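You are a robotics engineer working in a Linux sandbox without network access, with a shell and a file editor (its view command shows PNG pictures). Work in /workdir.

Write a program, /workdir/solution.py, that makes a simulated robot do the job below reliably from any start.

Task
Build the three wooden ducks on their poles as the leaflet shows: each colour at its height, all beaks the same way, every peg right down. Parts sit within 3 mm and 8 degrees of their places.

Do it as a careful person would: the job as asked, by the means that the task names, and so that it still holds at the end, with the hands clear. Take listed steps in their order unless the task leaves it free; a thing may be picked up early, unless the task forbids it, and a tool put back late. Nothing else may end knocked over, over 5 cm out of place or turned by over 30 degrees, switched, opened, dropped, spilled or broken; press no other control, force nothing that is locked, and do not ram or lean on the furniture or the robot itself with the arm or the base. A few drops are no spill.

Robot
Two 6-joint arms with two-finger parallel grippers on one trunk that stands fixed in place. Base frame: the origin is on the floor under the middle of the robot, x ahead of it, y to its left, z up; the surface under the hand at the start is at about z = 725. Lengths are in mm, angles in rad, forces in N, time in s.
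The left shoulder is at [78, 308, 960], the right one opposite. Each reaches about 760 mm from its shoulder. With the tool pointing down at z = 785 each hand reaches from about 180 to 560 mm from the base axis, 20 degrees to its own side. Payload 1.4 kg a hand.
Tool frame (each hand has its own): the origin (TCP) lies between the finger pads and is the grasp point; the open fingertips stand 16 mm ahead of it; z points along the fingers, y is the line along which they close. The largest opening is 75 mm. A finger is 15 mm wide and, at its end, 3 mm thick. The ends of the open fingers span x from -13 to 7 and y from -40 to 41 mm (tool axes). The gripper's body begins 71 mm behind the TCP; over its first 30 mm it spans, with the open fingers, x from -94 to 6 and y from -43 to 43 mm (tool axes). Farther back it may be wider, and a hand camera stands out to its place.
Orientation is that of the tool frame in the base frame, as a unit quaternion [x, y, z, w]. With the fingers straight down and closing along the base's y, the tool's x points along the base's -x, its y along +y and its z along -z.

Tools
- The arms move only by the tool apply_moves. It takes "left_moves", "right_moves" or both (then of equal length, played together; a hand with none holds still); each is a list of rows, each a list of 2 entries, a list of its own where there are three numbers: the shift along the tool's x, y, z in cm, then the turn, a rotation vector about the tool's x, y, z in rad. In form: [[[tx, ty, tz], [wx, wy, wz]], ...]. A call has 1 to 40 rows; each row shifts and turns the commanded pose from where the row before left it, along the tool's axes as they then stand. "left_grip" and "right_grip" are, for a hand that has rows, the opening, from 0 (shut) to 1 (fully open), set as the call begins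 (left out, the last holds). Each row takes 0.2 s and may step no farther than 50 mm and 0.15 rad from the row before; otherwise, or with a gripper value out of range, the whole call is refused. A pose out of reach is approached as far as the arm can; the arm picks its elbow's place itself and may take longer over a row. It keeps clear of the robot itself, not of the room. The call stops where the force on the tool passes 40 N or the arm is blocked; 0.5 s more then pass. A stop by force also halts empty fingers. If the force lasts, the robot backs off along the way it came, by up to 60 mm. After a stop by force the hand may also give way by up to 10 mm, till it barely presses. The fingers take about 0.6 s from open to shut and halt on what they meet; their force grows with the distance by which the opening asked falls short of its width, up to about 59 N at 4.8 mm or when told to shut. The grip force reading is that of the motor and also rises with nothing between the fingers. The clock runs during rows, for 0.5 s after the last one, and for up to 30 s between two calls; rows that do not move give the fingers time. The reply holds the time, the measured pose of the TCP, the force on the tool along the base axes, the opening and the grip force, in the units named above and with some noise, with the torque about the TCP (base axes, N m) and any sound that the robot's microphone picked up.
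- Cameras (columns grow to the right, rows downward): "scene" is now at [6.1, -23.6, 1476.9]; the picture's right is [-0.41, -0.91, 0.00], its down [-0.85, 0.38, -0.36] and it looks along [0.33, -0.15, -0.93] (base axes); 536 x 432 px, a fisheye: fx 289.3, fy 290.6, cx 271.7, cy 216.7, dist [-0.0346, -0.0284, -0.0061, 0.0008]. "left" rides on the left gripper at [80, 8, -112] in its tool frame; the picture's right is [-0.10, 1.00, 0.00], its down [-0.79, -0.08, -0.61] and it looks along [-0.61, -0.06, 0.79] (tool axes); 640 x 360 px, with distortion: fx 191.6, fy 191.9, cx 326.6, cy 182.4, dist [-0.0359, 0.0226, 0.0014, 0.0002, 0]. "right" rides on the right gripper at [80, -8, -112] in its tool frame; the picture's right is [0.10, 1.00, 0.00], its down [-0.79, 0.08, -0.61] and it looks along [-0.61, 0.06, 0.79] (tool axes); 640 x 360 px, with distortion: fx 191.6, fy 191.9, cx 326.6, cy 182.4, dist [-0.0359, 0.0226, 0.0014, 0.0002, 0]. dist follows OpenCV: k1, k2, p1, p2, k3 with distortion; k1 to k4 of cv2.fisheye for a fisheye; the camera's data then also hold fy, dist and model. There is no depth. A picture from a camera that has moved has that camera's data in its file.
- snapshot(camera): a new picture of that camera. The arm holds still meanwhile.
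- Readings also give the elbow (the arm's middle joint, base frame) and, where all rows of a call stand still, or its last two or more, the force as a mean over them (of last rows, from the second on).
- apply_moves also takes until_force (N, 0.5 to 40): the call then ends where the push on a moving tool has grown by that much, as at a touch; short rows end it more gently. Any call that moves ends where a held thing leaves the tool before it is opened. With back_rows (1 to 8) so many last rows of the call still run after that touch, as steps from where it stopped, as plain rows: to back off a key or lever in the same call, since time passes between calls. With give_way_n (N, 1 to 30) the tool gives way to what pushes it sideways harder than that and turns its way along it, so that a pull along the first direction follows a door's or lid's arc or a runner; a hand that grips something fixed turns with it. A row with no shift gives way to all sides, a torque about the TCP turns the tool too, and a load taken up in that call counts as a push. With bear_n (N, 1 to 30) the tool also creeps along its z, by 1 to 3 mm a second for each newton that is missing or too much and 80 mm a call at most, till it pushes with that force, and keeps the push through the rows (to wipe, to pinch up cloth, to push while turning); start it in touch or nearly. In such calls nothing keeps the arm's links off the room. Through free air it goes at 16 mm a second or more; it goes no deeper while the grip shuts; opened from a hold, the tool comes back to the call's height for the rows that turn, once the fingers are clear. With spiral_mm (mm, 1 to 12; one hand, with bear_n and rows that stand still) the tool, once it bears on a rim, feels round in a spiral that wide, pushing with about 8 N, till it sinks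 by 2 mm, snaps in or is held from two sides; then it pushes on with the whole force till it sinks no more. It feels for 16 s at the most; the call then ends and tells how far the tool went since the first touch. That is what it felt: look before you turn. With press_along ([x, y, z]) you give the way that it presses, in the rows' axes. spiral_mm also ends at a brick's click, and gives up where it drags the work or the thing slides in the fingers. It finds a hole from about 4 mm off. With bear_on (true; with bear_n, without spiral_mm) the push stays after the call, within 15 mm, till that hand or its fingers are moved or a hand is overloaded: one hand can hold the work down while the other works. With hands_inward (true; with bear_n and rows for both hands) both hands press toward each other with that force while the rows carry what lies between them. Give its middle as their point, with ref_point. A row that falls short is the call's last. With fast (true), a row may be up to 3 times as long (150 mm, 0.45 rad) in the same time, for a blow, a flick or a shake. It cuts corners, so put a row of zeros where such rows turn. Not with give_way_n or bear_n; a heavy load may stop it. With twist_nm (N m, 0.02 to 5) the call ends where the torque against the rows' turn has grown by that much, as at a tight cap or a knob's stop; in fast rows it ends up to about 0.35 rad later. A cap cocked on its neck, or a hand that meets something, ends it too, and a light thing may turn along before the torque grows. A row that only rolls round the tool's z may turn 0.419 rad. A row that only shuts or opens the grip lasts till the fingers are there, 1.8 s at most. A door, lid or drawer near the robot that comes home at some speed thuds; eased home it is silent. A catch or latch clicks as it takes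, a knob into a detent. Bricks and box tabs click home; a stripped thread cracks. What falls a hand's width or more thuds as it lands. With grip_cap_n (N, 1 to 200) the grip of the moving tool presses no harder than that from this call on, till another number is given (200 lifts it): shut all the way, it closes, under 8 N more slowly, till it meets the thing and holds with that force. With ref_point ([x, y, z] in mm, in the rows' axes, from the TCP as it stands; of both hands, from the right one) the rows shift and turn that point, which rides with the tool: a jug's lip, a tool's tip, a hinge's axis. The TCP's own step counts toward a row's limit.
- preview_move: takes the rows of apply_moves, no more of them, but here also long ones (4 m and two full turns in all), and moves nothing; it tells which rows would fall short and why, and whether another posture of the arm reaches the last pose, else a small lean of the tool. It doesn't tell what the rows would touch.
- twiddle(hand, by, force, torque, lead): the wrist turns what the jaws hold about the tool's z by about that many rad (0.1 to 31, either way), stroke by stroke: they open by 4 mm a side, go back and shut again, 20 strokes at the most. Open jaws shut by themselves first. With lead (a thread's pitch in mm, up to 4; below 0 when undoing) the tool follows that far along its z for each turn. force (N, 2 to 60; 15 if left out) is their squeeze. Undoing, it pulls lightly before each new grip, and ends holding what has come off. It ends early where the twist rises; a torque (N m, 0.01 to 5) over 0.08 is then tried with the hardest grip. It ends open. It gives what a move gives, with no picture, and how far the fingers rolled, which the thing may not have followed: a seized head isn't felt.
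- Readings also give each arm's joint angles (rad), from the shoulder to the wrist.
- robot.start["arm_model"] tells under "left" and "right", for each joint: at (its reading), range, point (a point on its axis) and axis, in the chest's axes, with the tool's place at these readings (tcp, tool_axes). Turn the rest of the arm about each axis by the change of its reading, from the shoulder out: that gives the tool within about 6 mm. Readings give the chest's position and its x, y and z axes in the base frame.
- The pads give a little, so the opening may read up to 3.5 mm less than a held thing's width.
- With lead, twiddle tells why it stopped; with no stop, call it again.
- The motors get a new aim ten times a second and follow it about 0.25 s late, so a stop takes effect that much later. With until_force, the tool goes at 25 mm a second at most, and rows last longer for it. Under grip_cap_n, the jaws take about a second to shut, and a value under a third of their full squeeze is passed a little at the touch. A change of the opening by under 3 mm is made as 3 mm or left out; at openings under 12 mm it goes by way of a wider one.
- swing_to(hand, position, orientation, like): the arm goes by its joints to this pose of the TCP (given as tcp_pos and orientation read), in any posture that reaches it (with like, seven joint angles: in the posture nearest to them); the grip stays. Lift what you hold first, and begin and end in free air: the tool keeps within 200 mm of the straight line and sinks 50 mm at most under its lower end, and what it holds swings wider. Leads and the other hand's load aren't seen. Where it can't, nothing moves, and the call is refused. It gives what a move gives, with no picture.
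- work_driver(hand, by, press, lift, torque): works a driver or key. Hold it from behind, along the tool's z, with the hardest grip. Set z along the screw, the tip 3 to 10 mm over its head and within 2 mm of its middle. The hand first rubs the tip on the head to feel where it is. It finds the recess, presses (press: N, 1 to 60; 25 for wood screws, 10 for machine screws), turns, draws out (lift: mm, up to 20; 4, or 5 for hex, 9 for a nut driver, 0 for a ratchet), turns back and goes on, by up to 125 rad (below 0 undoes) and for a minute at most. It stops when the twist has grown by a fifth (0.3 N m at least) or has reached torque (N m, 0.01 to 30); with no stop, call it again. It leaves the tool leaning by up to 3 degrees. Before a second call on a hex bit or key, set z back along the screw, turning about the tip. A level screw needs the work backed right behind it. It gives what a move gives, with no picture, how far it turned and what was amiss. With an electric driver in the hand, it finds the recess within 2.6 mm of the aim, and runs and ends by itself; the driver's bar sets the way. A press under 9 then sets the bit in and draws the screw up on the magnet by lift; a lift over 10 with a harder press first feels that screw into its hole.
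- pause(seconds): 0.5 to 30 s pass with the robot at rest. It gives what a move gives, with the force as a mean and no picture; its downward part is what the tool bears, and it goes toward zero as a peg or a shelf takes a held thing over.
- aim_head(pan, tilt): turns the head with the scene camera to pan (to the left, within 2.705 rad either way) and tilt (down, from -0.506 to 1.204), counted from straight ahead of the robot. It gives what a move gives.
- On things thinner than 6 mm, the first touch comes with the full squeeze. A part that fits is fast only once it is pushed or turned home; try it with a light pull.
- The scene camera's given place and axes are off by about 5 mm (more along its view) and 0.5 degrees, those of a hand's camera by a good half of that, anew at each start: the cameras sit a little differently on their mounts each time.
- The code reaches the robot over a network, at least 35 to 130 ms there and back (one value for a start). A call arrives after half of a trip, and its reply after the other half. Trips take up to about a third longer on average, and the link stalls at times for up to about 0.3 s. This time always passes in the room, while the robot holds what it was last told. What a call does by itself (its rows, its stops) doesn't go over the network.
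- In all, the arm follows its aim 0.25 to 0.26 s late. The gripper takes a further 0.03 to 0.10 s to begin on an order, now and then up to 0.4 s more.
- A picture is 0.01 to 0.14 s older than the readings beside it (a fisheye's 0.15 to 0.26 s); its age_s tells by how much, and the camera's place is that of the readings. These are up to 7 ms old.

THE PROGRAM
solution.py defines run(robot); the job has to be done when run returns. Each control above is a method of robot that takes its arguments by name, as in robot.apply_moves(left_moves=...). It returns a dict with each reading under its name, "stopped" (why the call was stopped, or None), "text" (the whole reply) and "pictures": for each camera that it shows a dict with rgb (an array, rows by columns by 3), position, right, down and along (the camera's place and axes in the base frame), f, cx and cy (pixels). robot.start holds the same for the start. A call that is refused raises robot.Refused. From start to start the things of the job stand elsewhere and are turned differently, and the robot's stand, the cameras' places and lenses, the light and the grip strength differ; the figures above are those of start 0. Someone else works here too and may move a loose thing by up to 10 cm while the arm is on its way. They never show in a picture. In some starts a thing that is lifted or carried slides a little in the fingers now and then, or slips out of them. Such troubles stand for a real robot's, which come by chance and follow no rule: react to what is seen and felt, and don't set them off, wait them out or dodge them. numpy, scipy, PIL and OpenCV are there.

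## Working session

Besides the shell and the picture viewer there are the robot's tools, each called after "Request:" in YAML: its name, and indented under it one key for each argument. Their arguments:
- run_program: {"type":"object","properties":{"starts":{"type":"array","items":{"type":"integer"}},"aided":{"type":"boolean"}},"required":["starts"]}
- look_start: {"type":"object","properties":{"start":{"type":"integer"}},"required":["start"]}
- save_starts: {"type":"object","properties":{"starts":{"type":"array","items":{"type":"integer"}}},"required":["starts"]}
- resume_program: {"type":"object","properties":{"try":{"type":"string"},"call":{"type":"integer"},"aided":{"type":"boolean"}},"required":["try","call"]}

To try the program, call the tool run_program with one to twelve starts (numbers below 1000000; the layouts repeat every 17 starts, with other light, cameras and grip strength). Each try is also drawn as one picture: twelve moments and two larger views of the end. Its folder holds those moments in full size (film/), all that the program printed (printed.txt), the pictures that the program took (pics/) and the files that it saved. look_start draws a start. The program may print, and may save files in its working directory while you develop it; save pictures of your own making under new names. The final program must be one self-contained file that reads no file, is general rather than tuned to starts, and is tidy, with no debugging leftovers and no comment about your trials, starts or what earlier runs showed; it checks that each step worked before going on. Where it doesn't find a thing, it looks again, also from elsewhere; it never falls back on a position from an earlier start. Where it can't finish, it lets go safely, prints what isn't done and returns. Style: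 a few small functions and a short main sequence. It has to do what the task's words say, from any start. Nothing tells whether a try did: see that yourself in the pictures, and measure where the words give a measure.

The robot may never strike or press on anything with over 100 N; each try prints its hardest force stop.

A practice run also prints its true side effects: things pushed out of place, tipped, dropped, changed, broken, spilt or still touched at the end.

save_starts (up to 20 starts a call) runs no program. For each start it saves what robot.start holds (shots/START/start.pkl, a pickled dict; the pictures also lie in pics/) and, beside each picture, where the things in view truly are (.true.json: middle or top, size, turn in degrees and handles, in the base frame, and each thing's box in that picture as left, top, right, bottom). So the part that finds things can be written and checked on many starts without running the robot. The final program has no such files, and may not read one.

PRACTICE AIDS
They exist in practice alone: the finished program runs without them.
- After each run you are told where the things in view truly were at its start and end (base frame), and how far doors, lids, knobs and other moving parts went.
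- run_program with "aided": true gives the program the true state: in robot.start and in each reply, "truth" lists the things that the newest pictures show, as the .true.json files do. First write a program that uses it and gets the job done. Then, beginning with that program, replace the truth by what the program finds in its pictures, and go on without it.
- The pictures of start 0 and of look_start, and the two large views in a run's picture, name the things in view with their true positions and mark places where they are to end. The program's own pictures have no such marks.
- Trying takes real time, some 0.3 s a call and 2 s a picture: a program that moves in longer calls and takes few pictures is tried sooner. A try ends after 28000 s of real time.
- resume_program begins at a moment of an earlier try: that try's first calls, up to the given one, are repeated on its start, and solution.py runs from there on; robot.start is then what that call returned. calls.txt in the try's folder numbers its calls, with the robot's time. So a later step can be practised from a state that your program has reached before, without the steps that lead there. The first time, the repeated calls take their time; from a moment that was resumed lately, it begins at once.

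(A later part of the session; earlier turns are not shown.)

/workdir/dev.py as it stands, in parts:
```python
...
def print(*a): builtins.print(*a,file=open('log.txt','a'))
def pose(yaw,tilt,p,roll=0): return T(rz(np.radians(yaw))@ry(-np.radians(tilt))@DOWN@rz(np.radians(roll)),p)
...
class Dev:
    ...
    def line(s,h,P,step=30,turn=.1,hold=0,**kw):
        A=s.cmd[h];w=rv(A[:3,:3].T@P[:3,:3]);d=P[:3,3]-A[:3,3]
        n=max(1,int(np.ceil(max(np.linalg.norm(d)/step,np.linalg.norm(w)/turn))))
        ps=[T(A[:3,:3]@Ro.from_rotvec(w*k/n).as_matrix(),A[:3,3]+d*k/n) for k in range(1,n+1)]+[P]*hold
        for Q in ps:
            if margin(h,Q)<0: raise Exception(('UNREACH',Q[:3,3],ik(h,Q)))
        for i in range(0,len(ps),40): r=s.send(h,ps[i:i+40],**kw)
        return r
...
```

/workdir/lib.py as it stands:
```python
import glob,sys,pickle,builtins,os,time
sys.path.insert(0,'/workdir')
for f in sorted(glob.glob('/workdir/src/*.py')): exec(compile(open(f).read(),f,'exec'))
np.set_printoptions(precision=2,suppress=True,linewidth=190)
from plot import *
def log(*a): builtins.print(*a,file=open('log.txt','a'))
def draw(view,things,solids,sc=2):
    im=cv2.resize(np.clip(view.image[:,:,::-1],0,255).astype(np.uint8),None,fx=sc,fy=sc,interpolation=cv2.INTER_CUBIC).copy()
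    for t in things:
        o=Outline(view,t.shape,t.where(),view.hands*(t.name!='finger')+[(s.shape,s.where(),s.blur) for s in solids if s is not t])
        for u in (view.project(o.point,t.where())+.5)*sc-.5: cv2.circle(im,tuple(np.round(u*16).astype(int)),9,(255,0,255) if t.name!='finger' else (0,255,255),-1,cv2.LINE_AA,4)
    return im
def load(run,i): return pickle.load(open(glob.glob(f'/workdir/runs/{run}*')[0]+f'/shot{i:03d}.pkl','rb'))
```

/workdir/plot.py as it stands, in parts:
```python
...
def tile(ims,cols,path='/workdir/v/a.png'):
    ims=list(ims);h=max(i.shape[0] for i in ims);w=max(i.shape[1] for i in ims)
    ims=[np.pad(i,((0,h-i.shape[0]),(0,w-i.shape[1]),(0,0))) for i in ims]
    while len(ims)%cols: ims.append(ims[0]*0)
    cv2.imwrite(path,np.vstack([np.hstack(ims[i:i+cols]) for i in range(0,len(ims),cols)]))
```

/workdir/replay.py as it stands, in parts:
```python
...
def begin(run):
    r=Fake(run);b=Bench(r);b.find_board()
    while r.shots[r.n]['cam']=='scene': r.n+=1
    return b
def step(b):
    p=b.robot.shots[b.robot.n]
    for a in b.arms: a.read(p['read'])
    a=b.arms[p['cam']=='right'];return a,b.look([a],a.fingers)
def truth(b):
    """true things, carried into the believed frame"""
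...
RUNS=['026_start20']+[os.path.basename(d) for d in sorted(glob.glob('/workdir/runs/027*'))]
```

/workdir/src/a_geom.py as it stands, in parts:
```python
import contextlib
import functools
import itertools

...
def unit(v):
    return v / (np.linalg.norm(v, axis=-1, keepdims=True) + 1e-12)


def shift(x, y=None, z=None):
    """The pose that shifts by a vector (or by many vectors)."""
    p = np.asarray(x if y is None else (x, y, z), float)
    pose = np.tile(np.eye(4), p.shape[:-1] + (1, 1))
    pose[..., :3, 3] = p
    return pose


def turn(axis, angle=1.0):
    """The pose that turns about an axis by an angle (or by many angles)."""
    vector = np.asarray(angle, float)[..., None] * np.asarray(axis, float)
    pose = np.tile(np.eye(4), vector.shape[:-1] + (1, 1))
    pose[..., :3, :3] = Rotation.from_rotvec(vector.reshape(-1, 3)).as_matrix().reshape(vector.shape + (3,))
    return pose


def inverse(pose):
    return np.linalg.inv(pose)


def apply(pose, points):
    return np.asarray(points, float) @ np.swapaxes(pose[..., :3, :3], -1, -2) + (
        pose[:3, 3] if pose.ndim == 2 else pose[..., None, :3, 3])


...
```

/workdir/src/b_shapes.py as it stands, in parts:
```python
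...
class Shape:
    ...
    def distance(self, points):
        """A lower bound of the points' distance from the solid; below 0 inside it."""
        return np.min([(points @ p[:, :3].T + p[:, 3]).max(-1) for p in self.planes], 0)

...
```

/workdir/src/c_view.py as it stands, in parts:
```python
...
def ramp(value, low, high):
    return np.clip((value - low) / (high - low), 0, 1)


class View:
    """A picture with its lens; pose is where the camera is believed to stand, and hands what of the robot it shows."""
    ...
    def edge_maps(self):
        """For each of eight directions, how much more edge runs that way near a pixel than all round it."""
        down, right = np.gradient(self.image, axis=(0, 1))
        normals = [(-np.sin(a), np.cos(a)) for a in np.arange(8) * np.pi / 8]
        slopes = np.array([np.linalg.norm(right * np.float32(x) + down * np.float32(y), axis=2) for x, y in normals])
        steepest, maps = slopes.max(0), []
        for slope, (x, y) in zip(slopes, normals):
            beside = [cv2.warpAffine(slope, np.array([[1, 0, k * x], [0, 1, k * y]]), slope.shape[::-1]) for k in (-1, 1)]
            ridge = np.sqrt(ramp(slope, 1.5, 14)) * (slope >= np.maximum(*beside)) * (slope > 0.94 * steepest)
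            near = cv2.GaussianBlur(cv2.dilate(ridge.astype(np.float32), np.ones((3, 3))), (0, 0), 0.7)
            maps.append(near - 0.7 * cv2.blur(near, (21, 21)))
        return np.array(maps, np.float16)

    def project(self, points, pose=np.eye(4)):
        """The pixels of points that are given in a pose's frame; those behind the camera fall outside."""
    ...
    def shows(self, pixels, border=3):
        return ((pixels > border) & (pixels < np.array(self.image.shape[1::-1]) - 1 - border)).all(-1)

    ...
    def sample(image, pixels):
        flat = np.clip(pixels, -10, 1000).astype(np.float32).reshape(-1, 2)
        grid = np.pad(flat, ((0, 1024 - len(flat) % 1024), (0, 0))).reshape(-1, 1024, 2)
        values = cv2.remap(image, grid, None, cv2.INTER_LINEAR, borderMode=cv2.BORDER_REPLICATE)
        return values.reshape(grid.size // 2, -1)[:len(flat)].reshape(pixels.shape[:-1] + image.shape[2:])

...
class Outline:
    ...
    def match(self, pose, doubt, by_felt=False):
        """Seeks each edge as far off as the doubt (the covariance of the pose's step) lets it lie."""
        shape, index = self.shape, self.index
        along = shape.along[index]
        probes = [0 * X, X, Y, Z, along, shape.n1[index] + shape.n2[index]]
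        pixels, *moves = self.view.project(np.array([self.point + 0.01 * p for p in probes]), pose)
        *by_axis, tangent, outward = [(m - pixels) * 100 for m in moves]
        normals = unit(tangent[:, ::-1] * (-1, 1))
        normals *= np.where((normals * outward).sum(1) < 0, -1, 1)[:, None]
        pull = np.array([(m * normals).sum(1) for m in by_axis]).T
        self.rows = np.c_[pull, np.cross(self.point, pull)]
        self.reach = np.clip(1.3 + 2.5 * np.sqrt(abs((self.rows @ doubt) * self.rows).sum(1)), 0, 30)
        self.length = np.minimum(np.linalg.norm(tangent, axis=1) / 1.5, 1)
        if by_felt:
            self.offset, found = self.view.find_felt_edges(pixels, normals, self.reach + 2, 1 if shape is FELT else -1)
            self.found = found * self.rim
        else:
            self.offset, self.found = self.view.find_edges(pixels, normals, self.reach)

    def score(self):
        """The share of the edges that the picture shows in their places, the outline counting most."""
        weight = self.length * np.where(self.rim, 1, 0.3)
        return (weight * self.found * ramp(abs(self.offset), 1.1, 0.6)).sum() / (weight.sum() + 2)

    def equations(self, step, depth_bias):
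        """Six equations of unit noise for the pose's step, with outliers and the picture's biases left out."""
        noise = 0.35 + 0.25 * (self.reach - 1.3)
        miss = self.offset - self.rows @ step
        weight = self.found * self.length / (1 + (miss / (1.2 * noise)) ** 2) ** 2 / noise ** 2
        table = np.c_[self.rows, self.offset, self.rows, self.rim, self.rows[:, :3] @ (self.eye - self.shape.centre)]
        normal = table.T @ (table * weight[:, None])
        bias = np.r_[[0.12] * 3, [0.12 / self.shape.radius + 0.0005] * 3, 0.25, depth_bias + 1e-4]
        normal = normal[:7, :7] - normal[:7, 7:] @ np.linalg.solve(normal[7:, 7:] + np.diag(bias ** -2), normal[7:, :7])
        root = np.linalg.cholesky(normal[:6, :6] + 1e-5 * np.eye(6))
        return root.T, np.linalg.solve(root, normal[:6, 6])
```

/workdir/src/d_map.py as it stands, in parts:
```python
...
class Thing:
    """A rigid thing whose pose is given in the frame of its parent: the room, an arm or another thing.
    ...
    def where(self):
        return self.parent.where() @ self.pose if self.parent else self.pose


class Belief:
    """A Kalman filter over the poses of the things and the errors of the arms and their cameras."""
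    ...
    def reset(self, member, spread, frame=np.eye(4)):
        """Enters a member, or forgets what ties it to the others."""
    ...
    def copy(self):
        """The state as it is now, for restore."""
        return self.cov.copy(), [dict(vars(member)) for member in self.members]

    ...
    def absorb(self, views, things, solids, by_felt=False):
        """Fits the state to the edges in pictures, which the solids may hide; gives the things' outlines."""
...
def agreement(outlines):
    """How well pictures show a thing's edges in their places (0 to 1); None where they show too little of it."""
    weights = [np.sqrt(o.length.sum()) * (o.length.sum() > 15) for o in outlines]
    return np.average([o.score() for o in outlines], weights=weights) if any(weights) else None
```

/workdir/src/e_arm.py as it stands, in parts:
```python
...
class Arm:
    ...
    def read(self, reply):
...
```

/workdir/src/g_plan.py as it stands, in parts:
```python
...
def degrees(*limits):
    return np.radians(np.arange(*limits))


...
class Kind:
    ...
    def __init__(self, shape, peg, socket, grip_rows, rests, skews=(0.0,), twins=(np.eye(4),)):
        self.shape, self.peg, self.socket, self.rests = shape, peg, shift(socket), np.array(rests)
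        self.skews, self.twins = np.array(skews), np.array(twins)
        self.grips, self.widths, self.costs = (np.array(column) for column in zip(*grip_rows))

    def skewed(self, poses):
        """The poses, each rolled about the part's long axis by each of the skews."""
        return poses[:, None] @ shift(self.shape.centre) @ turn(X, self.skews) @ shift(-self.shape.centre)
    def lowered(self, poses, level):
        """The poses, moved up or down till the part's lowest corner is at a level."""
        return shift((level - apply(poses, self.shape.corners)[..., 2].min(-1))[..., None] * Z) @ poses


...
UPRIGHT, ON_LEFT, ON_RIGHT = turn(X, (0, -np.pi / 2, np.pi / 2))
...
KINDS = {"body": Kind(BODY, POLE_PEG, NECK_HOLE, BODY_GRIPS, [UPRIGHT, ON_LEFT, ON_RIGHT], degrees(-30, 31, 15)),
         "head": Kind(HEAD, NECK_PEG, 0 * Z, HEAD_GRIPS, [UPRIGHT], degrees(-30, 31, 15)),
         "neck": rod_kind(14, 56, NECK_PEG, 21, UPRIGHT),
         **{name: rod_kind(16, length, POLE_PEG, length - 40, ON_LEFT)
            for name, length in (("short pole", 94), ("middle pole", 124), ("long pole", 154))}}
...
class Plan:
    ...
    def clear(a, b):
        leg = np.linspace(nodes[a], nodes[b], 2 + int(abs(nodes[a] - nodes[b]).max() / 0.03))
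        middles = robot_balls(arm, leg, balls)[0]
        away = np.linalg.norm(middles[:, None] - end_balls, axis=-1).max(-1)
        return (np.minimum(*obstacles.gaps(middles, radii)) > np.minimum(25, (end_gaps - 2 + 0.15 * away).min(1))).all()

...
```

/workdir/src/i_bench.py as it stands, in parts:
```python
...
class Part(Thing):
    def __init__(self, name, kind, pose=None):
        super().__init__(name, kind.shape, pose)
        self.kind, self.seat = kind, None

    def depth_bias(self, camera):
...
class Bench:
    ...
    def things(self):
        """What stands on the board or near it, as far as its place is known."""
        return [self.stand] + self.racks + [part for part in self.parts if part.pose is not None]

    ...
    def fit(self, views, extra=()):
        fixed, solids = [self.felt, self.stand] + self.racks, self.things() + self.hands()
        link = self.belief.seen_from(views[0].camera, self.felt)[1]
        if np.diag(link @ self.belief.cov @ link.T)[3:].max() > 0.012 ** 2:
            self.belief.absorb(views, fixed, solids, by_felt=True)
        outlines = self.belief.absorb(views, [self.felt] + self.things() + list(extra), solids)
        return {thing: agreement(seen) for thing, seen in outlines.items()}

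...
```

View /workdir/v/a.png

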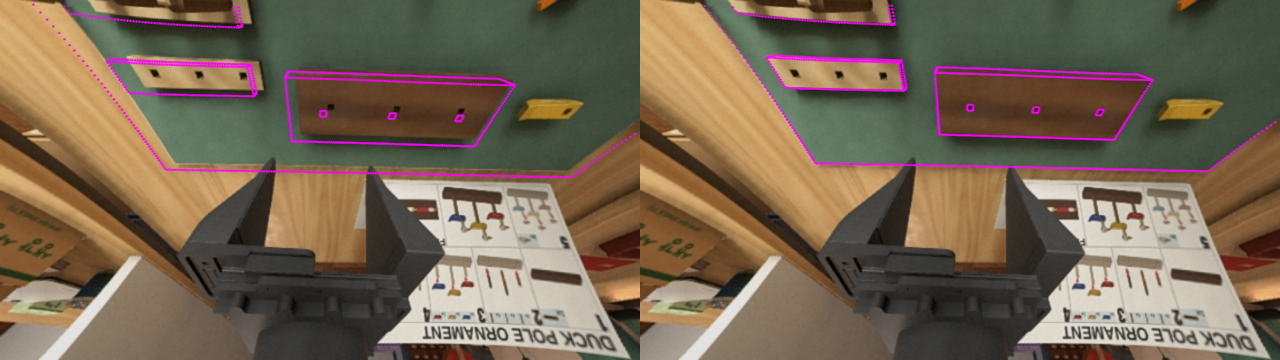

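```bash
cd /workdir; sed -i 's/max() > 0.012 \*\* 2/max() > 0.006 ** 2/' src/i_bench.py; cat > t28.py <<'E'
from replay import *
data={};tilts=[];S={}
for run in RUNS:
    b=begin(run);views=[];fs=[]
    while b.robot.n<len(b.robot.shots):
        a,sc=step(b);views+=b.views;fs.append(sc[b.felt])
    tr=truth(b);print(run,len(tr),'felt min %.2f'%min(f for f in fs if f is not None),[(t['name'].split()[-1],t['tilt'],round(t['centre'][2])) for t in tr if t['tilt']>0])
    for v in views:
        bl=v.hands+[(t.shape,t.where(),2) for t in b.things()]
        g=apply(b.felt.where(),box(range(-130,131,10),range(-390,391,10),[0]));g=g[v.clear(g,bl)];px=v.project(g);px=px[v.sample(v.green,px)>0]
        ref=np.log(np.median(v.sample(v.image,px),0)+3)
        def add(k,pts):
            pts=pts[v.clear(pts,bl)&(np.linalg.norm(pts-v.pose[:3,3],axis=1)<380)]
            if len(pts): data.setdefault(k,[]).append(np.log(v.sample(v.image,v.project(pts))+3)-ref)
        add('felt',g[::40]);add('table',apply(b.felt.where(),box([-200,-170],range(-390,391,80),[-9])));add('stand',apply(b.stand.where(),box([-20,20],[-50,50],[33])))
        for t in tr:
            k=t['name'].replace('duck ','').replace(' body','');k='pole' if 'pole' in k else k
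            c=t['centre']
            if k=='head':
                d=turn(Z,np.radians(t['yaw']))[:3,0];add('head',c+7*d+box([-3,3],[-3,3],[0]));add('beak',(c-15*d-3*Z)[None])
            else: add(k,c+box([-2,2],[-2,2],[-3]))
cols=dict(felt=(0,160,0),table=(120,200,230),stand=(30,60,100),red=(0,0,255),blue=(255,0,0),yellow=(0,220,220),head=(160,160,160),beak=(0,120,255),neck=(255,0,255),pole=(0,0,0))
ims=[np.full((600,700,3),255,np.uint8) for _ in range(2)]
for k,d in data.items():
    d=np.vstack(d);f=np.c_[d[:,0]-d[:,1],d[:,2]-d[:,1],d[:,1]];print(k,len(d),np.percentile(f,[10,50,90],axis=0).T.round(2).tolist())
    for x,y,z in f[::max(1,len(f)//500)]:
        cv2.circle(ims[0],(int(200+x*250),int(200-y*250)),2,cols[k],-1);cv2.circle(ims[1],(int(200+x*250),int(300-z*200)),2,cols[k],-1)
for im,y0 in zip(ims,(200,300)): cv2.line(im,(200,0),(200,600),0);cv2.line(im,(0,y0),(700,y0),0)
tile(ims,2)
E
time python3 t28.py
```

```text
026_start20 12 felt min 0.85 [('neck', 90, 741), ('head', 90, 734)]
027_start17 12 felt min 0.84 [('body', 20, 746), ('head', 23, 738), ('head', 12, 739)]
027_start18 12 felt min 0.82 [('head', 22, 738)]
027_start19 12 felt min 0.86 [('body', 90, 736), ('head', 20, 738)]
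027_start21 12 felt min 0.86 [('body', 23, 746), ('head', 12, 739)]
027_start23 12 felt min 0.91 [('neck', 90, 732), ('body', 18, 746), ('head', 23, 739)]
027_start24 12 felt min 0.88 [('neck', 90, 732), ('head', 23, 737)]
027_start26 12 felt min 0.80 [('head', 24, 743), ('body', 25, 746)]
027_start27 12 felt min 0.91 [('head', 19, 741), ('head', 18, 737)]
027_start28 12 felt min 0.89 [('head', 13, 739), ('body', 16, 749)]
027_start29 12 felt min 0.83 [('head', 90, 734), ('body', 19, 746), ('head', 90, 734)]
027_start31 12 felt min 0.89 [('body', 90, 736)]
027_start32 12 felt min 0.84 [('body', 12, 749)]
felt 1721 [[-0.03, -0.0, 0.06], [-0.04, 0.0, 0.03], [-0.35, -0.03, 0.12]]
table 713 [[0.35, 0.43, 0.51], [-0.29, -0.22, -0.11], [-0.48, 0.03, 0.36]]
red 168 [[0.9, 1.14, 1.3], [-0.08, -0.0, 0.07], [-1.07, -0.61, -0.17]]
head 545 [[0.17, 0.22, 0.28], [0.02, 0.09, 0.13], [0.04, 0.47, 0.63]]
beak 134 [[0.48, 0.67, 0.76], [-0.98, -0.6, -0.22], [-0.37, -0.0, 0.19]]
yellow 215 [[0.34, 0.41, 0.46], [-1.01, -0.81, -0.54], [0.04, 0.38, 0.48]]
blue 209 [[-0.29, -0.2, -0.02], [0.52, 0.65, 0.7], [-0.7, -0.28, 0.06]]
stand 181 [[0.33, 0.49, 0.56], [-0.25, -0.13, 0.03], [-0.42, -0.22, 0.37]]
pole 883 [[0.42, 0.47, 0.56], [-0.39, -0.28, -0.22], [-0.61, -0.2, 0.39]]
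neck 645 [[0.29, 0.35, 0.42], [-0.27, -0.18, -0.1], [-0.27, 0.13, 0.57]]
real	0m52.117s
user	0m51.832s
sys	0m0.402s
```

View /workdir/v/a.png

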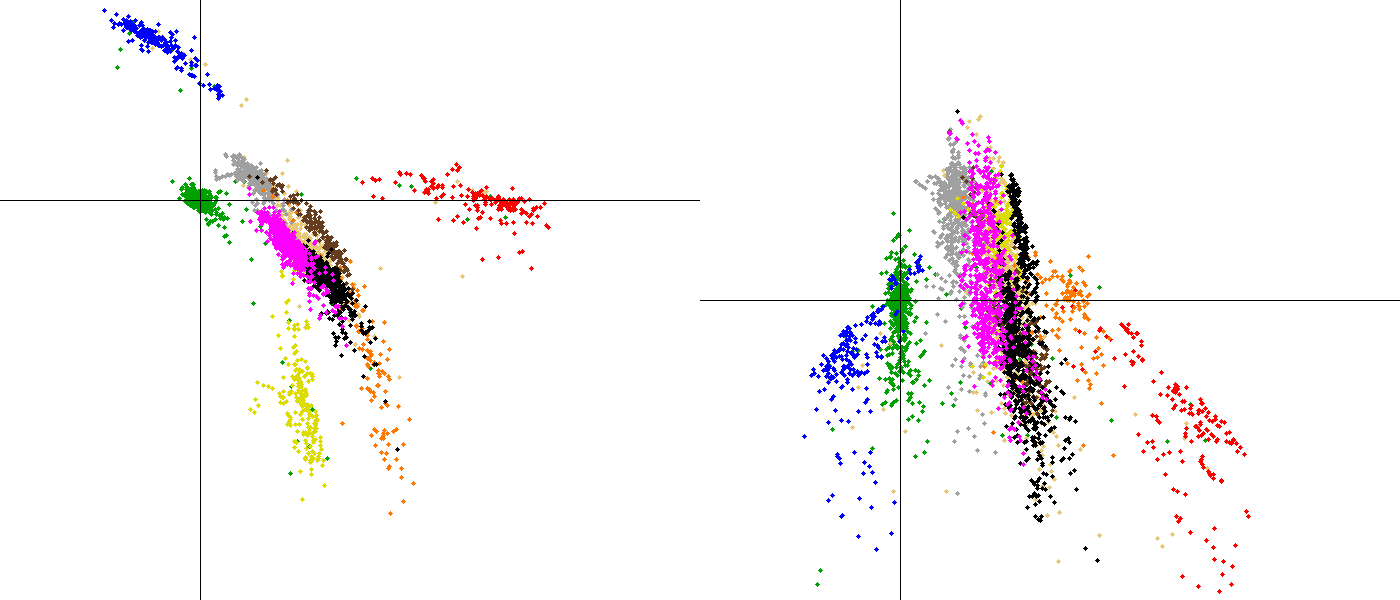

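```bash
cd /workdir; python3 - <<'E'
s=open('src/h_find.py').read()
s+='''

TINTS = (("felt", 0, 0), ("white", 0.2, 0.09), ("wood", 0.33, -0.15), ("wood", 0.5, -0.33), ("orange", 0.68, -0.65),
         ("yellow", 0.4, -0.72), ("red", 0.95, 0), ("blue", -0.12, 0.5))
CELL = box(np.arange(-9, 10, 2), np.arange(-9, 10, 2), [0])


def tint_map(view, felt, tint):
    """Where a picture has a tint, judged by red and blue over green as against the felt's."""
    pixels = view.project(box(range(-130, 131, 10), range(-390, 391, 10), [0]), felt)
    colours = view.sample(view.image, pixels[view.shows(pixels) & (view.sample(view.green, pixels) > 0)])
    logs = np.log(view.image + 3) - np.log((np.median(colours, 0) if len(colours) else (92, 107, 86)) + np.array(3))
    nearest = cdist((logs[..., ::2] - logs[..., 1:2]).reshape(-1, 2), [row[1:] for row in TINTS]).argmin(1)
    return np.array([row[0] == tint for row in TINTS], np.float32)[nearest].reshape(logs.shape[:2])


def sweep(view, shape, poses, shifts, count=40):
    """How well a picture shows a shape's outline at each of the poses, moved by each of the small shifts."""
    eyes = apply(inverse(poses), view.pose[None, :3, 3])[:, 0]
    front1, front2 = (eyes @ n.T > (shape.point * n).sum(1) for n in (shape.n1, shape.n2))
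    lengths = np.sqrt(abs((shape.along ** 2).sum(1) - (unit(eyes - shape.centre) @ shape.along.T) ** 2))
    shares = np.cumsum(lengths * (front1 != front2), 1)
    index = np.array([np.searchsorted(row, (np.arange(count) + 0.5) / count * row[-1]) for row in shares])
    points = apply(poses, shape.point[index])
    pixels = view.project(points)
    tangent = view.project(apply(poses, shape.point[index] + shape.along[index])) - pixels
    way = np.round(np.arctan2(tangent[..., 1], tangent[..., 0]) * 8 / np.pi).astype(np.int32) % 8
    slopes = np.stack([pixels] + [view.project(points + axis) - pixels for axis in (X, Y, Z)], -1).astype(np.float32)
    moved = slopes.reshape(-1, 4) @ np.c_[np.ones(len(shifts)), shifts].T.astype(np.float32) + 0.5
    columns, rows = np.moveaxis(moved.astype(np.int32).reshape(len(poses), count, 2, -1), 2, 0)
    _, height, width = view.edge_maps.shape
    return view.edge_maps.take((way[..., None] * height + rows.clip(0, height - 1)) * width + columns.clip(0, width - 1)).mean(1)


def resting_places(felt, stand):
    """Frames of small patches on which a part may lie: level, or sloping from the board's edge to the table."""
    def patches(plane, xs, ys):
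        return plane @ shift(box(np.arange(*xs, 20), np.arange(*ys, 20), [0]))

    table = patches(shift(0, 0, TABLE_Z - FELT_Z), (-230, 190), (-490, 491))
    places = [patches(np.eye(4), (-140, 141), (-400, 401)), table[BOARD.distance(table[:, :3, 3]) > 0],
              patches(inverse(felt) @ stand @ shift(STAND_HEIGHT * Z), (-40, 41), (-140, 141))]
    for side, slope in itertools.product(range(4), (0.2, 0.4)):
        out, along = BOARD.high[:2] if side % 2 == 0 else BOARD.high[1::-1]
        places.append(patches(turn(Z, side * np.pi / 2) @ shift(out * X) @ turn(Y, slope), (-10, 31), (-along, along + 10)))
    return felt @ np.vstack(places)


class Finder:
    """Seeks a part in pictures that were taken from known places, past the things that are known."""

    def __init__(self, views, felt, things, part):
        self.views, self.things, self.kind = views, things, part.kind
        self.tints = {view: tint_map(view, felt, part.tint) for view in views}

    def sights(self, points):
        """For each point, up to five views that show it well, with their weights."""
        blockers = [(t.shape, t.where(), 3) for t in self.things]
        weights = np.array([view.clear(points, blockers + view.hands) * view.shows(view.project(points), 15)
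                            * ramp(np.linalg.norm(points - view.pose[:3, 3], axis=1), 520, 200) for view in self.views])
        return [{self.views[k]: column[k] for k in np.argsort(-column)[:5] if column[k] > 0} for column in weights.T]

    def tinted(self, sights, points):
        """The share of the views in which points have the part's tint."""
        return np.average([v.sample(self.tints[v], v.project(points)) for v in sights], 0, list(sights.values()))

    def taken(self, points):
        return np.min([t.shape.distance(apply(inverse(t.where()), points)) for t in self.things], 0) < 3

    def guesses(self, places):
        """Rough poses, best first, in which the part may lie on these patches."""
        kind, found = self.kind, []
        for lying in kind.lies:
            poses = kind.lowered(lying @ shift(-kind.shape.centre), 0)
            height = apply(poses[0], kind.shape.centre)
            middles = apply(places, height[None])[:, 0]
            for place, middle, sights in zip(places, middles, self.sights(middles)):
                shifts = CELL @ place[:3, :3].T
                if len(sights) > 1:
                    shifts = shifts[self.tinted(sights, middle + shifts) > 0.55]
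                if len(sights) > 1 and len(shifts) and not self.taken(middle + shifts).all():
                    scores = sum(w * sweep(v, kind.shape, place @ poses, shifts) for v, w in sights.items())
                    best = np.unravel_index(scores.argmax(), scores.shape)
                    found.append((scores.max() / (sum(sights.values()) + 0.3), shift(shifts[best[1]]) @ place @ poses[best[0]]))
        found.sort(key=lambda row: -row[0])
        return found

    def refine(self, pose):
        """Fits a rough pose to the pictures; gives how well they then show the part, and the pose."""
        shape, belief = self.kind.shape, Belief()
        sights, thing = self.sights(apply(pose, shape.centre[None]))[0], Thing("guess", shape, pose)
        if len(sights) < 2:
            return 0, pose
        belief.reset(thing, [1.5, 1.5, 1.5, 0.07, 0.07, 0.07], shift(shape.centre))
        views = [copy.copy(view) for view in sights]
        for view in views:
            view.camera = Thing("camera", None, view.pose)
            belief.reset(view.camera, [0.3, 0.3, 0.3, 0.002, 0.002, 0.002])
        edges = agreement(belief.absorb(views, [thing], self.things)[thing]) or 0
        core = apply(thing.pose, (shape.pieces[0] + shape.pieces[0].mean(0)) / 2)
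        return edges * ramp(self.tinted(sights, core).mean(), 0.3, 0.7) * (not self.taken(core).any()), thing.pose
'''
open('src/h_find.py','w').write(s)
s=open('src/a_geom.py').read()
s=s.replace("import contextlib\n","import contextlib\nimport copy\n")
open('src/a_geom.py','w').write(s)
s=open('src/c_view.py').read()
s=s.replace("return np.array(maps, np.float16)","return np.array(maps, np.float32)")
open('src/c_view.py','w').write(s)
s=open('src/g_plan.py').read()
s=s.replace("""        self.grips, self.widths, self.costs = (np.array(column) for column in zip(*grip_rows))
""","""        self.grips, self.widths, self.costs = (np.array(column) for column in zip(*grip_rows))
        yaws = turn(Z, degrees(0, 360 if len(twins) == 1 else 180, 7.5))
        self.lies = [yaws @ rest for rest in (UPRIGHT, ON_LEFT, ON_RIGHT)] if len(twins) == 1 else [yaws[:12:4], yaws @ ON_LEFT]
""")
open('src/g_plan.py','w').write(s)
s=open('src/i_bench.py').read()
s=s.replace("""    def __init__(self, name, kind, pose=None):
        super().__init__(name, kind.shape, pose)
        self.kind, self.seat = kind, None
""","""    def __init__(self, name, kind, tint):
        super().__init__(name, kind.shape)
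        self.kind, self.tint, self.seat = kind, tint, None
""")
open('src/i_bench.py','w').write(s)
E
cat > t29.py <<'E'
from replay import *
def get(run):
    f=f'v/{run}.pkl'
    if os.path.exists(f): d=pickle.load(open(f,'rb'))
    else:
        b=begin(run);d=dict(views=[])
        while b.robot.n<len(b.robot.shots):
            step(b);v=b.views[0];d['views'].append((b.robot.n-1,v.pose,[h[1] for h in v.hands]))
        d.update(felt=b.felt.where(),stand=b.stand.where(),truth=truth(b));pickle.dump(d,open(f,'wb'))
    views=[]
    for i,pose,hands in d['views']:
        v=View(load(run,i));v.pose=pose;v.hands=[(s,p,1) for s,p in zip([FINGERS[-1],FINGERS[1],PALM]*2,hands)];views.append(v)
    return views,d
if __name__=='__main__':
  for run in [RUNS[int(k)] for k in sys.argv[1:]] or RUNS:
    views,d=get(run);felt=d['felt'];things=[Thing('stand',STAND,d['stand'])]+[Thing('rack',RACK,felt@shift(p)) for p in RACKS_ON_BOARD]
    holes=[r.pose@shift(0,y,RACK_HEIGHT) for r in things[1:] for y in RACK_HOLES];places=resting_places(felt,d['stand']);print(run,len(places))
    for k,tint,n in [('long pole','wood',1),('middle pole','wood',1),('short pole','wood',1),('body','red',1),('body','blue',1),('body','yellow',1),('head','white',3),('neck','wood',3)]:
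        t0=time.time();F=Finder(views,felt,things,Part(k,KINDS[k],tint));sh=KINDS[k].shape
        G=[(0,h) for h in holes] if 'pole' in k else F.guesses(places);t1=time.time();out=[]
        keep=[]
        for g,p in G:
            c=apply(p,sh.centre)
            if sum(np.linalg.norm(c-o)<25 for o in keep)<3:
                keep.append(c);out.append((*F.refine(p),g))
            if len(out)>=6*n+3: break
        out.sort(key=lambda r:-r[0]);txt=''
        for j in range(n+1):
            out=[o for o in out if not F.taken(apply(o[1],sh.centre[None])).any()]
            if not out: break
            sc,p,g=out[0];c=apply(p,sh.centre);t=min(d['truth'],key=lambda t:np.linalg.norm(t['centre']-c));e=np.linalg.norm(t['centre']-c)
            tilt=np.degrees(np.arccos(abs(p[2,2])));ok=e<2.5 and abs(tilt-t['tilt'])<6
            txt+=' |'*(j==n)+' %.2f/%.2f'%(sc,g)+('' if ok or j==n else ' BAD(%.0f,tilt %.0f/%d,%s)'%(e,tilt,t['tilt'],apply(inverse(felt),c).round()))
            if j<n: things.append(Thing(k,sh,p))
        print('  ',k[:6],tint[0],len(G),'%.1f+%.1fs'%(t1-t0,time.time()-t1),txt)
E
python3 t29.py 0 1
```

```text
026_start20 1836
   long p w 6 0.4+0.8s  0.79/0.00 | 0.58/0.00
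   middle w 6 0.3+0.5s  0.87/0.00 | 0.53/0.00
   short  w 6 0.3+0.3s  0.83/0.00 | 0.08/0.00
   body r 131 4.5+0.8s  0.90/0.38 | 0.00/0.22
   body b 44 3.3+1.4s  0.86/0.49 | 0.00/0.13
   body y 51 5.2+1.4s  0.84/0.52 | 0.00/0.18
   head w 777 13.6+2.1s  0.81/0.54 0.77/0.42 0.62/0.43 | 0.21/0.23
   neck w 2525 14.0+1.4s  0.72/0.34 0.60/0.29 0.57/0.34 | 0.56/0.27
027_start17 1836
   long p w 6 0.3+0.6s  0.85/0.00 | 0.57/0.00
   middle w 6 0.3+0.4s  0.74/0.00 | 0.49/0.00
   short  w 6 0.3+0.3s  0.75/0.00 | 0.10/0.00
   body r 120 3.7+0.6s  0.82/0.37 | 0.31/0.24
   body b 80 2.9+0.7s  0.88/0.44
   body y 46 3.1+0.8s  0.90/0.60
   head w 486 6.9+1.2s  0.85/0.52 0.85/0.49 0.63/0.41 | 0.49/0.22
   neck w 2526 14.5+1.7s  0.78/0.40 0.77/0.37 0.69/0.49 | 0.51/0.30
```

```bash
cd /workdir; (python3 t29.py 2 3 4 5 6 7 > v/o1.txt &  python3 t29.py 8 9 10 11 12 > v/o2.txt; wait); cat v/o1.txt v/o2.txt | grep "start\|head\|neck\|BAD" | cut -c1-200; cat v/o1.txt v/o2.txt | grep "body\|  long\|  mid\|  sho" | awk '{print $1,$(NF-2),$NF}' | sed 's,/[0-9.]*,,g' | tr '\n' ';' | cut -c1-1500
```

```text
Still running in the background as job /tmp/bash_jobs.1000/c60dd6e2bdf2 (pid 4981).
```

```bash
cd /workdir; cat v/o1.txt v/o2.txt | wc; ps aux | grep t29 | head -3; free -m
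```

```text
     45     311    2127
agent     5010  0.0  0.0   4320  2628 ?        S    04:21   0:00 grep t29
               total        used        free      shared  buff/cache   available
Mem:            3984         572        3222          13         419        3412
Swap:              0           0           0
```

```bash
cd /workdir; cat v/o2.txt | grep "start\|head\|neck\|BAD" | cut -c1-200; ls -la v/*.pkl | awk '{print $8,$9}' | tr '\n' ' '; which py-spy; kill -INT 4984; sleep 2; cat /tmp/bash_jobs.1000/c60dd6e2bdf2/stderr | tail -12
```

```text
027_start27 1836
   head w 1064 29.1+1.9s  0.77/0.42 0.76/0.38 0.64/0.41 | 0.35/0.30
   neck w 2439 43.7+2.1s  0.85/0.50 0.74/0.44 0.68/0.31 BAD(180,tilt 87/0,[147. 305.   6.]) | 0.67/0.30
027_start28 1836
   head w 882 18.4+1.8s  0.84/0.46 0.81/0.46 0.69/0.34 | 0.43/0.21
   neck w 2516 38.5+2.4s  0.78/0.44 0.73/0.44 0.66/0.35 | 0.47/0.29
027_start29 1836
   head w 420 15.6+3.5s  0.88/0.54 0.82/0.51 0.82/0.47 | 0.50/0.23
   neck w 2496 50.2+3.0s  0.82/0.41 0.75/0.50 0.71/0.43 | 0.50/0.28
027_start31 1836
   head w 204 10.1+2.2s  0.88/0.58 0.83/0.55 0.80/0.52 | 0.51/0.19
   neck w 2539 53.5+3.0s  0.84/0.47 0.75/0.30 0.68/0.41 | 0.56/0.28
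027_start32 1836
   head w 323 15.7+2.7s  0.90/0.43 BAD(3,tilt 4/0,[-16. 392.  11.]) 0.84/0.48 0.80/0.43 | 0.50/0.26
   neck w 2501 61.1+2.9s  0.77/0.46 0.69/0.40 0.64/0.44 | 0.45/0.26
04:09 v/026_start20.pkl 04:10 v/027_start17.pkl 04:11 v/027_start18.pkl 04:13 v/027_start19.pkl 04:14 v/027_start21.pkl 04:16 v/027_start23.pkl 04:18 v/027_start24.pkl 04:20 v/027_start26.pkl 04:11 v/027_start27.pkl 04:13 v/027_start28.pkl 04:14 v/027_start29.pkl 04:16 v/027_start31.pkl 04:18 v/027_start32.pkl which: no py-spy in (/usr/local/sbin:/usr/local/bin:/usr/sbin:/usr/bin:/sbin:/bin)
```

```bash
cd /workdir; sleep 45; cat v/o1.txt | grep "start\|head\|neck\|BAD" | cut -c1-200; ps aux | grep t29 | head -2 | cut -c1-80;  cat v/o1.txt v/o2.txt | grep "body\|  long\|  mid\|  sho" | awk '{print substr($1,1,1),$5,$7}' | sed 's,/[0-9.]*,,g' | tr '\n' ';' | cut -c1-1500; python3 -c "import numpy; numpy.show_config()" | grep -i "name\|version" | head -12 | tr -d '\n' | tr -s ' '; env | grep -i thread
```

```text
027_start18 1836
   body y 119 9.6+1.7s  0.88/0.52 BAD(3,tilt 4/0,[-40. 407.  15.])
   head w 517 15.8+3.6s  0.82/0.53 0.79/0.42 0.72/0.45 | 0.37/0.19
   neck w 2435 45.9+2.5s  0.82/0.49 0.79/0.45 0.77/0.51 | 0.41/0.25
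027_start19 1836
   head w 453 9.7+1.3s  0.86/0.50 0.85/0.50 0.80/0.36 | 0.29/0.19
   neck w 2457 37.6+2.3s  0.72/0.50 0.69/0.42 0.67/0.44 | 0.46/0.26
027_start21 1836
   head w 656 17.9+2.6s  0.86/0.37 0.77/0.40 0.77/0.46 | 0.36/0.24
   neck w 2584 48.4+4.4s  0.74/0.41 0.72/0.45 0.70/0.36 | 0.51/0.28
027_start23 1836
   head w 539 17.2+2.9s  0.83/0.51 0.81/0.51 0.76/0.41 | 0.56/0.23
   neck w 2507 53.6+4.3s  0.80/0.36 0.65/0.33 0.48/0.28 | 0.46/0.25
027_start24 1836
   head w 488 18.6+3.1s  0.82/0.50 0.81/0.40 0.78/0.52 | 0.30/0.21
   neck w 2500 58.6+4.3s  0.68/0.35 0.53/0.31 0.48/0.28 BAD(34,tilt 89/90,[-148. -175.   -2.]) | 0.45/0.26
027_start26 1836
   head w 482 11.7+2.9s  0.88/0.50 0.85/0.36 0.70/0.36 BAD(20,tilt 21/24,[-118.  432.    2.]) | 0.13/0.28
   neck w 2462 30.9+2.7s  0.80/0.48 0.73/0.38 0.72/0.44 | 0.54/0.29
agent     5069  0.0  0.0   4320  2628 ?        S    04:22   0:00 grep t29
l 0.5+1.1s |;m 0.84 0.53;s 0.83 0.07;b 0.90 ;b 0.87 0.20;b 0.88 4,[-40.;l 0.5+0.9s |;m 0.86 0.54;s 0.85 0.05;b 0.76 0.20;b 0.88 0.30;b 0.71 ;l 0.6+1.0s |;m 0.86 0.48;s 0.86 0.04;b 0.90 ;b 0.83 0.00;b 0.92 ;l 0.7+1.6s |;m 0.80 0.51;s 0.80 0.08;b 0.91 0.30;b 0.86 ;b 0.82 0.30;l 0.5+1.1s |;m 0.81 0.49;s 0.80 0.05;b 0.80 0.21;b 0.85 0.00;b 0.95 ;l 0.5+0.9s |;m 0.88 0.59;s 0.87 0.06;b 0.93 0.24;b 0.92 0.25;b 0.90 0.39;l 0.4+0.9s |;m 0.86 0.50;s 0.83 0.07;b 0.87 0.00;b 0.91 ;b 0.94 0.09;l 0.4+0.7s |;m 0.85 0.52;s 0.83 0.07;b 0.89 ;b 0.83 ;b 0.92 0.00;l 0.3+0.6s |;m 0.85 0.52;s 0.80 0.09;b 0.91 ;b 0.90 ;b 0.86 0.15;l 0.5+1.1s |;m 0.79 0.45;s 0.74 0.12;b 0.80 0.00;b 0.84 0.23;b 0.91 0.22;l 0.6+1.3s |;m 0.77 0.49;s 0.78 0.07;b 0.89 0.20;b 0.81 0.20;b 0.89 ;
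 "name": "gcc", "version": "14.2.1", "name": "cython", "version": "3.2.1", "name": "gcc", "version": "14.2.1", "name": "scipy-openblas", "version": "0.3.30", "name": "scipy-openblas", "version": "0.3.30", "version": "3.13"
numpy/__config__.py:155: UserWarning: Install `pyyaml` for better output
  warnings.warn("Install `pyyaml` for better output", stacklevel=1)
```

```bash
cd /workdir; python3 - <<'E'
s=open('src/c_view.py').read()
a=s.index("    def score(self):");b=s.index("    def equations(")
s=s[:a]+'''    def score(self):
        """The share of the edges that the picture shows in their places; each direction counts alike, the outline most."""
        weight = self.length * np.where(self.rim, 1, 0.3)
        shown = weight * self.found * ramp(abs(self.offset), 1.1, 0.6)
        share = shown.sum() / (weight.sum() + 2)
        have, whole = (np.linalg.det((self.normals.T * w) @ self.normals + 2 * k * np.eye(2)) for w, k in ((shown, share), (weight, 1)))
        return np.sqrt(abs(have) / whole)

'''+s[b:]
s=s.replace("""        pull = np.array([(m * normals).sum(1) for m in by_axis]).T
""","""        self.normals, pull = normals, np.array([(m * normals).sum(1) for m in by_axis]).T
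""")
open('src/c_view.py','w').write(s)
s=open('src/h_find.py').read()
s=s.replace("""    shares = np.cumsum(lengths * (front1 != front2), 1)
""","""    lengthwise = abs(unit(shape.along)[:, (shape.high - shape.low).argmax()]) > 0.9
    shares = np.cumsum(lengths * (front1 != front2) * np.where(lengthwise, 0.5, 1), 1)
""")
s=s.replace("""        self.views, self.things, self.kind = views, things, part.kind
""","""        self.views, self.things, self.kind = views, things + [Thing("board", BOARD, felt)], part.kind
""")
s=s.replace("""for t in self.things], 0) < 3
""","""for t in self.things], 0) < 2
""")
open('src/h_find.py','w').write(s)
s=open('t29.py').read()
s=s.replace("""tilt=np.degrees(np.arccos(abs(p[2,2])));ok=e<2.5 and abs(tilt-t['tilt'])<6""","""tilt=np.degrees(np.arccos(abs(p[2,2])));ok=e<3.5 and abs(tilt-t['tilt'])<7
            if not ok and j<n or j==n and sc>.5 and 'pole' not in k:
                ims=[]
                for v in list(F.sights(c[None])[0])[:4]:
                    im=draw(v,[Thing(k,sh,p)],things,4);u=(v.project(c)*4).astype(int);ims.append(cv2.getRectSubPix(im,(280,280),tuple(map(float,u))))
                cv2.imwrite(f'v/bad_{run[-2:]}_{k[:4]}{j}.png',np.hstack(ims+[0*ims[0]]*(4-len(ims))))""")
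s=s.replace("print('  ',k[:6],tint[0],len(G),'%.1f+%.1fs'%(t1-t0,time.time()-t1),txt)","print('  ',k[:6],tint[0],len(G),'%.1f+%.1fs'%(t1-t0,time.time()-t1),txt,flush=True)")
open('t29.py','w').write(s)
E
cat > f29.sh <<'E'
export OMP_NUM_THREADS=1 OPENBLAS_NUM_THREADS=1; rm -f v/bad_*
python3 t29.py 0 1 2 3 4 5 6 > v/o1.txt &  python3 t29.py 7 8 9 10 11 12 > v/o2.txt; wait
cat v/o1.txt v/o2.txt | grep "start\|head\|neck\|BAD" | sed 's/ 18.. *$//' | awk '/start/{printf "\n%s",substr($1,10);next}{$2=$3="";printf " %s",$0}' | sed 's/  */ /g; s,/0\.[0-9]*,,g'
E
time bash f29.sh
```

```text
20 head 12.0+2.0s 0.84 0.84 0.84 | 0.84 neck 23.6+2.0s 0.70 0.70 0.70 | 0.70
17 head 8.9+2.1s 0.87 0.87 0.87 | 0.87 neck 23.9+3.3s 0.78 0.78 0.78 | 0.78
18 head 7.4+1.6s 0.84 0.84 0.84 | 0.84 neck 23.4+2.8s 0.81 0.81 0.81 | 0.81
19 head 7.5+2.0s 0.89 0.89 0.89 | 0.89 neck 22.2+2.4s 0.68 0.68 0.68 | 0.68
21 head 10.5+2.4s 0.86 0.86 0.86 | 0.86 neck 24.2+2.1s 0.74 0.74 0.74 | 0.74
23 head 8.6+2.3s 0.85 0.85 0.85 | 0.85 neck 23.4+2.4s 0.80 0.80 0.80 | 0.80
24 head 7.5+1.9s 0.85 0.85 0.85 | 0.85 neck 20.9+1.6s 0.66 0.66 0.66 | 0.66
26 head 13.0+3.3s 0.91 0.91 0.91 | 0.91 neck 26.5+2.7s 0.79 0.79 0.79 | 0.79
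27 head 20.1+1.6s 0.82 0.82 0.82 | 0.82 neck 21.7+1.5s 0.86 0.86 0.86 | 0.86
28 head 12.3+1.9s 0.86 0.86 0.86 | 0.86 neck 26.8+2.5s 0.76 0.76 0.76 | 0.76
29 head 10.0+2.4s 0.91 0.91 0.91 | 0.91 neck 25.1+2.9s 0.84 0.84 0.84 | 0.84
31 head 7.6+2.0s 0.91 0.91 0.91 | 0.91 neck 21.3+2.2s 0.83 0.83 0.83 | 0.83
32 head 8.4+2.1s 0.93 0.93 0.93 | 0.93 neck 24.0+2.5s 0.78 0.78 0.78 | 0.78
real	7m5.480s
user	13m22.738s
sys	0m1.417s
```

```bash
cd /workdir; python3 - <<'E'
s=open('src/h_find.py').read()
a=s.index("    def guesses(");b=s.index("    def refine(")
s=s[:a]+'''    def guesses(self, places):
        """Rough poses, best first, in which the part may lie on these patches."""
        kind, found = self.kind, []
        for lying in kind.lies:
            poses = kind.lowered(lying @ shift(-kind.shape.centre), 0)
            middles = apply(places, apply(poses[0], kind.shape.centre)[None])[:, 0]
            for place, middle, sights, taken in zip(places, middles, self.sights(middles), self.taken(middles, -8)):
                if taken or len(sights) < 2:
                    continue
                shifts = CELL @ place[:3, :3].T
                shifts = shifts[self.tinted(sights, middle + shifts) > 0.55]
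                scores, weight = 0, 0.3
                for count, (view, w) in enumerate(sights.items() if len(shifts) else ()):
                    scores, weight = scores + w * sweep(view, kind.shape, place @ poses, shifts), weight + w
                    if scores.max() / weight < (0.1, 0.17, 0.2, 0.2, 0.2)[count]:
                        break
                    if count == len(sights) - 1:
                        best = np.unravel_index(scores.argmax(), scores.shape)
                        found.append((scores.max() / weight, shift(shifts[best[1]]) @ place @ poses[best[0]]))
        found.sort(key=lambda row: -row[0])
        return found

'''+s[b:]
s=s.replace("def taken(self, points):","def taken(self, points, margin=2):").replace("for t in self.things], 0) < 2","for t in self.things], 0) < margin")
s=s.replace("count=40","count=32")
s=s.replace("CELL = box(np.arange(-9, 10, 2), np.arange(-9, 10, 2), [0])","CELL = box(np.arange(-8.75, 10, 2.5), np.arange(-8.75, 10, 2.5), [0])")
open('src/h_find.py','w').write(s)
s=open('t29.py').read()
s=s.replace("if j<n: things.append(Thing(k,sh,p))","if j<n: things.append(Thing(k,sh,p));F.things.append(things[-1])")
s=s.replace("keep.append(c);out.append((*F.refine(p),g))","keep.append(c);out.append((*F.refine(p),len(out)))").replace("%.2f/%.2f'%(sc,g)","%.2f#%d'%(sc,g)")
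open('t29.py','w').write(s)
E
time bash f29.sh
```

```text
20 head 7.3+1.4s 0.84#1 0.80#4 0.70#5 | 0.19#11 neck 10.9+2.1s 0.71#1 0.60#4 0.56#2 | 0.37#10
17 head 5.8+1.3s 0.87#3 0.86#1 0.64#5 | 0.30#15 neck 7.5+1.7s 0.78#1 0.78#2 0.71#3 | 0.43#8
18 head 6.7+1.0s 0.84#0 0.82#2 0.55#7 BAD(18,tilt 2/0,[-160. 401. 1.]) | 0.03#10 neck 6.8+1.6s 0.79#0 0.77#1 0.72#3 | 0.35#9
19 head 4.7+0.8s 0.89#0 0.86#1 0.79#7 neck 8.6+2.3s 0.69#3 0.64#1 0.57#2 | 0.31#18
21 head 5.1+1.5s 0.87#0 0.78#6 0.77#3 | 0.33#16 neck 11.3+2.8s 0.74#2 0.73#1 0.69#4 | 0.37#5
23 head 7.5+1.8s 0.85#0 0.84#1 0.79#4 | 0.46#14 neck 11.9+2.5s 0.80#2 0.64#1 0.49#8 | 0.35#17
24 head 4.2+1.1s 0.85#6 0.82#2 0.79#0 | 0.32#9 neck 7.5+1.7s 0.66#0 0.50#2 0.40#10 BAD(33,tilt 88/90,[-151. -177. 4.]) | 0.31#16
26 head 7.7+2.3s 0.91#0 0.86#1 0.73#8 BAD(20,tilt 21/24,[-118. 433. 2.]) | 0.17#18 neck 12.6+2.3s 0.79#0 0.73#1 0.69#2 | 0.40#19
27 head 8.7+2.3s 0.82#1 0.79#5 0.66#3 | 0.37#15 neck 9.4+1.4s 0.86#0 0.74#2 0.61#1 | 0.42#11
28 head 9.4+1.8s 0.86#3 0.80#4 0.73#7 | 0.28#17 neck 9.5+1.8s 0.76#2 0.73#1 0.64#5 | 0.37#14
29 head 6.5+2.8s 0.91#0 0.85#1 0.83#2 | 0.51#14 neck 12.0+2.9s 0.84#3 0.77#2 0.77#0 | 0.38#10
31 head 6.3+1.1s 0.90#3 0.86#5 0.82#2 neck 12.3+2.9s 0.83#0 0.77#3 0.69#1 | 0.43#15
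32 head 7.3+2.3s 0.92#3 0.87#2 0.81#4 | 0.16#12 neck 9.2+1.6s 0.78#5 0.70#1 0.63#2 | 0.38#6
real	4m28.961s
user	8m35.580s
sys	0m1.185s
```

```bash
cd /workdir; python3 - <<'E'
import cv2,glob,numpy as np
f=sorted(glob.glob('v/bad_*'));print(f);cv2.imwrite('v/a.png',np.vstack([cv2.imread(x) for x in f]))
E
```

```text
['v/bad_18_head2.png', 'v/bad_24_neck2.png', 'v/bad_26_head2.png', 'v/bad_29_head3.png']
```

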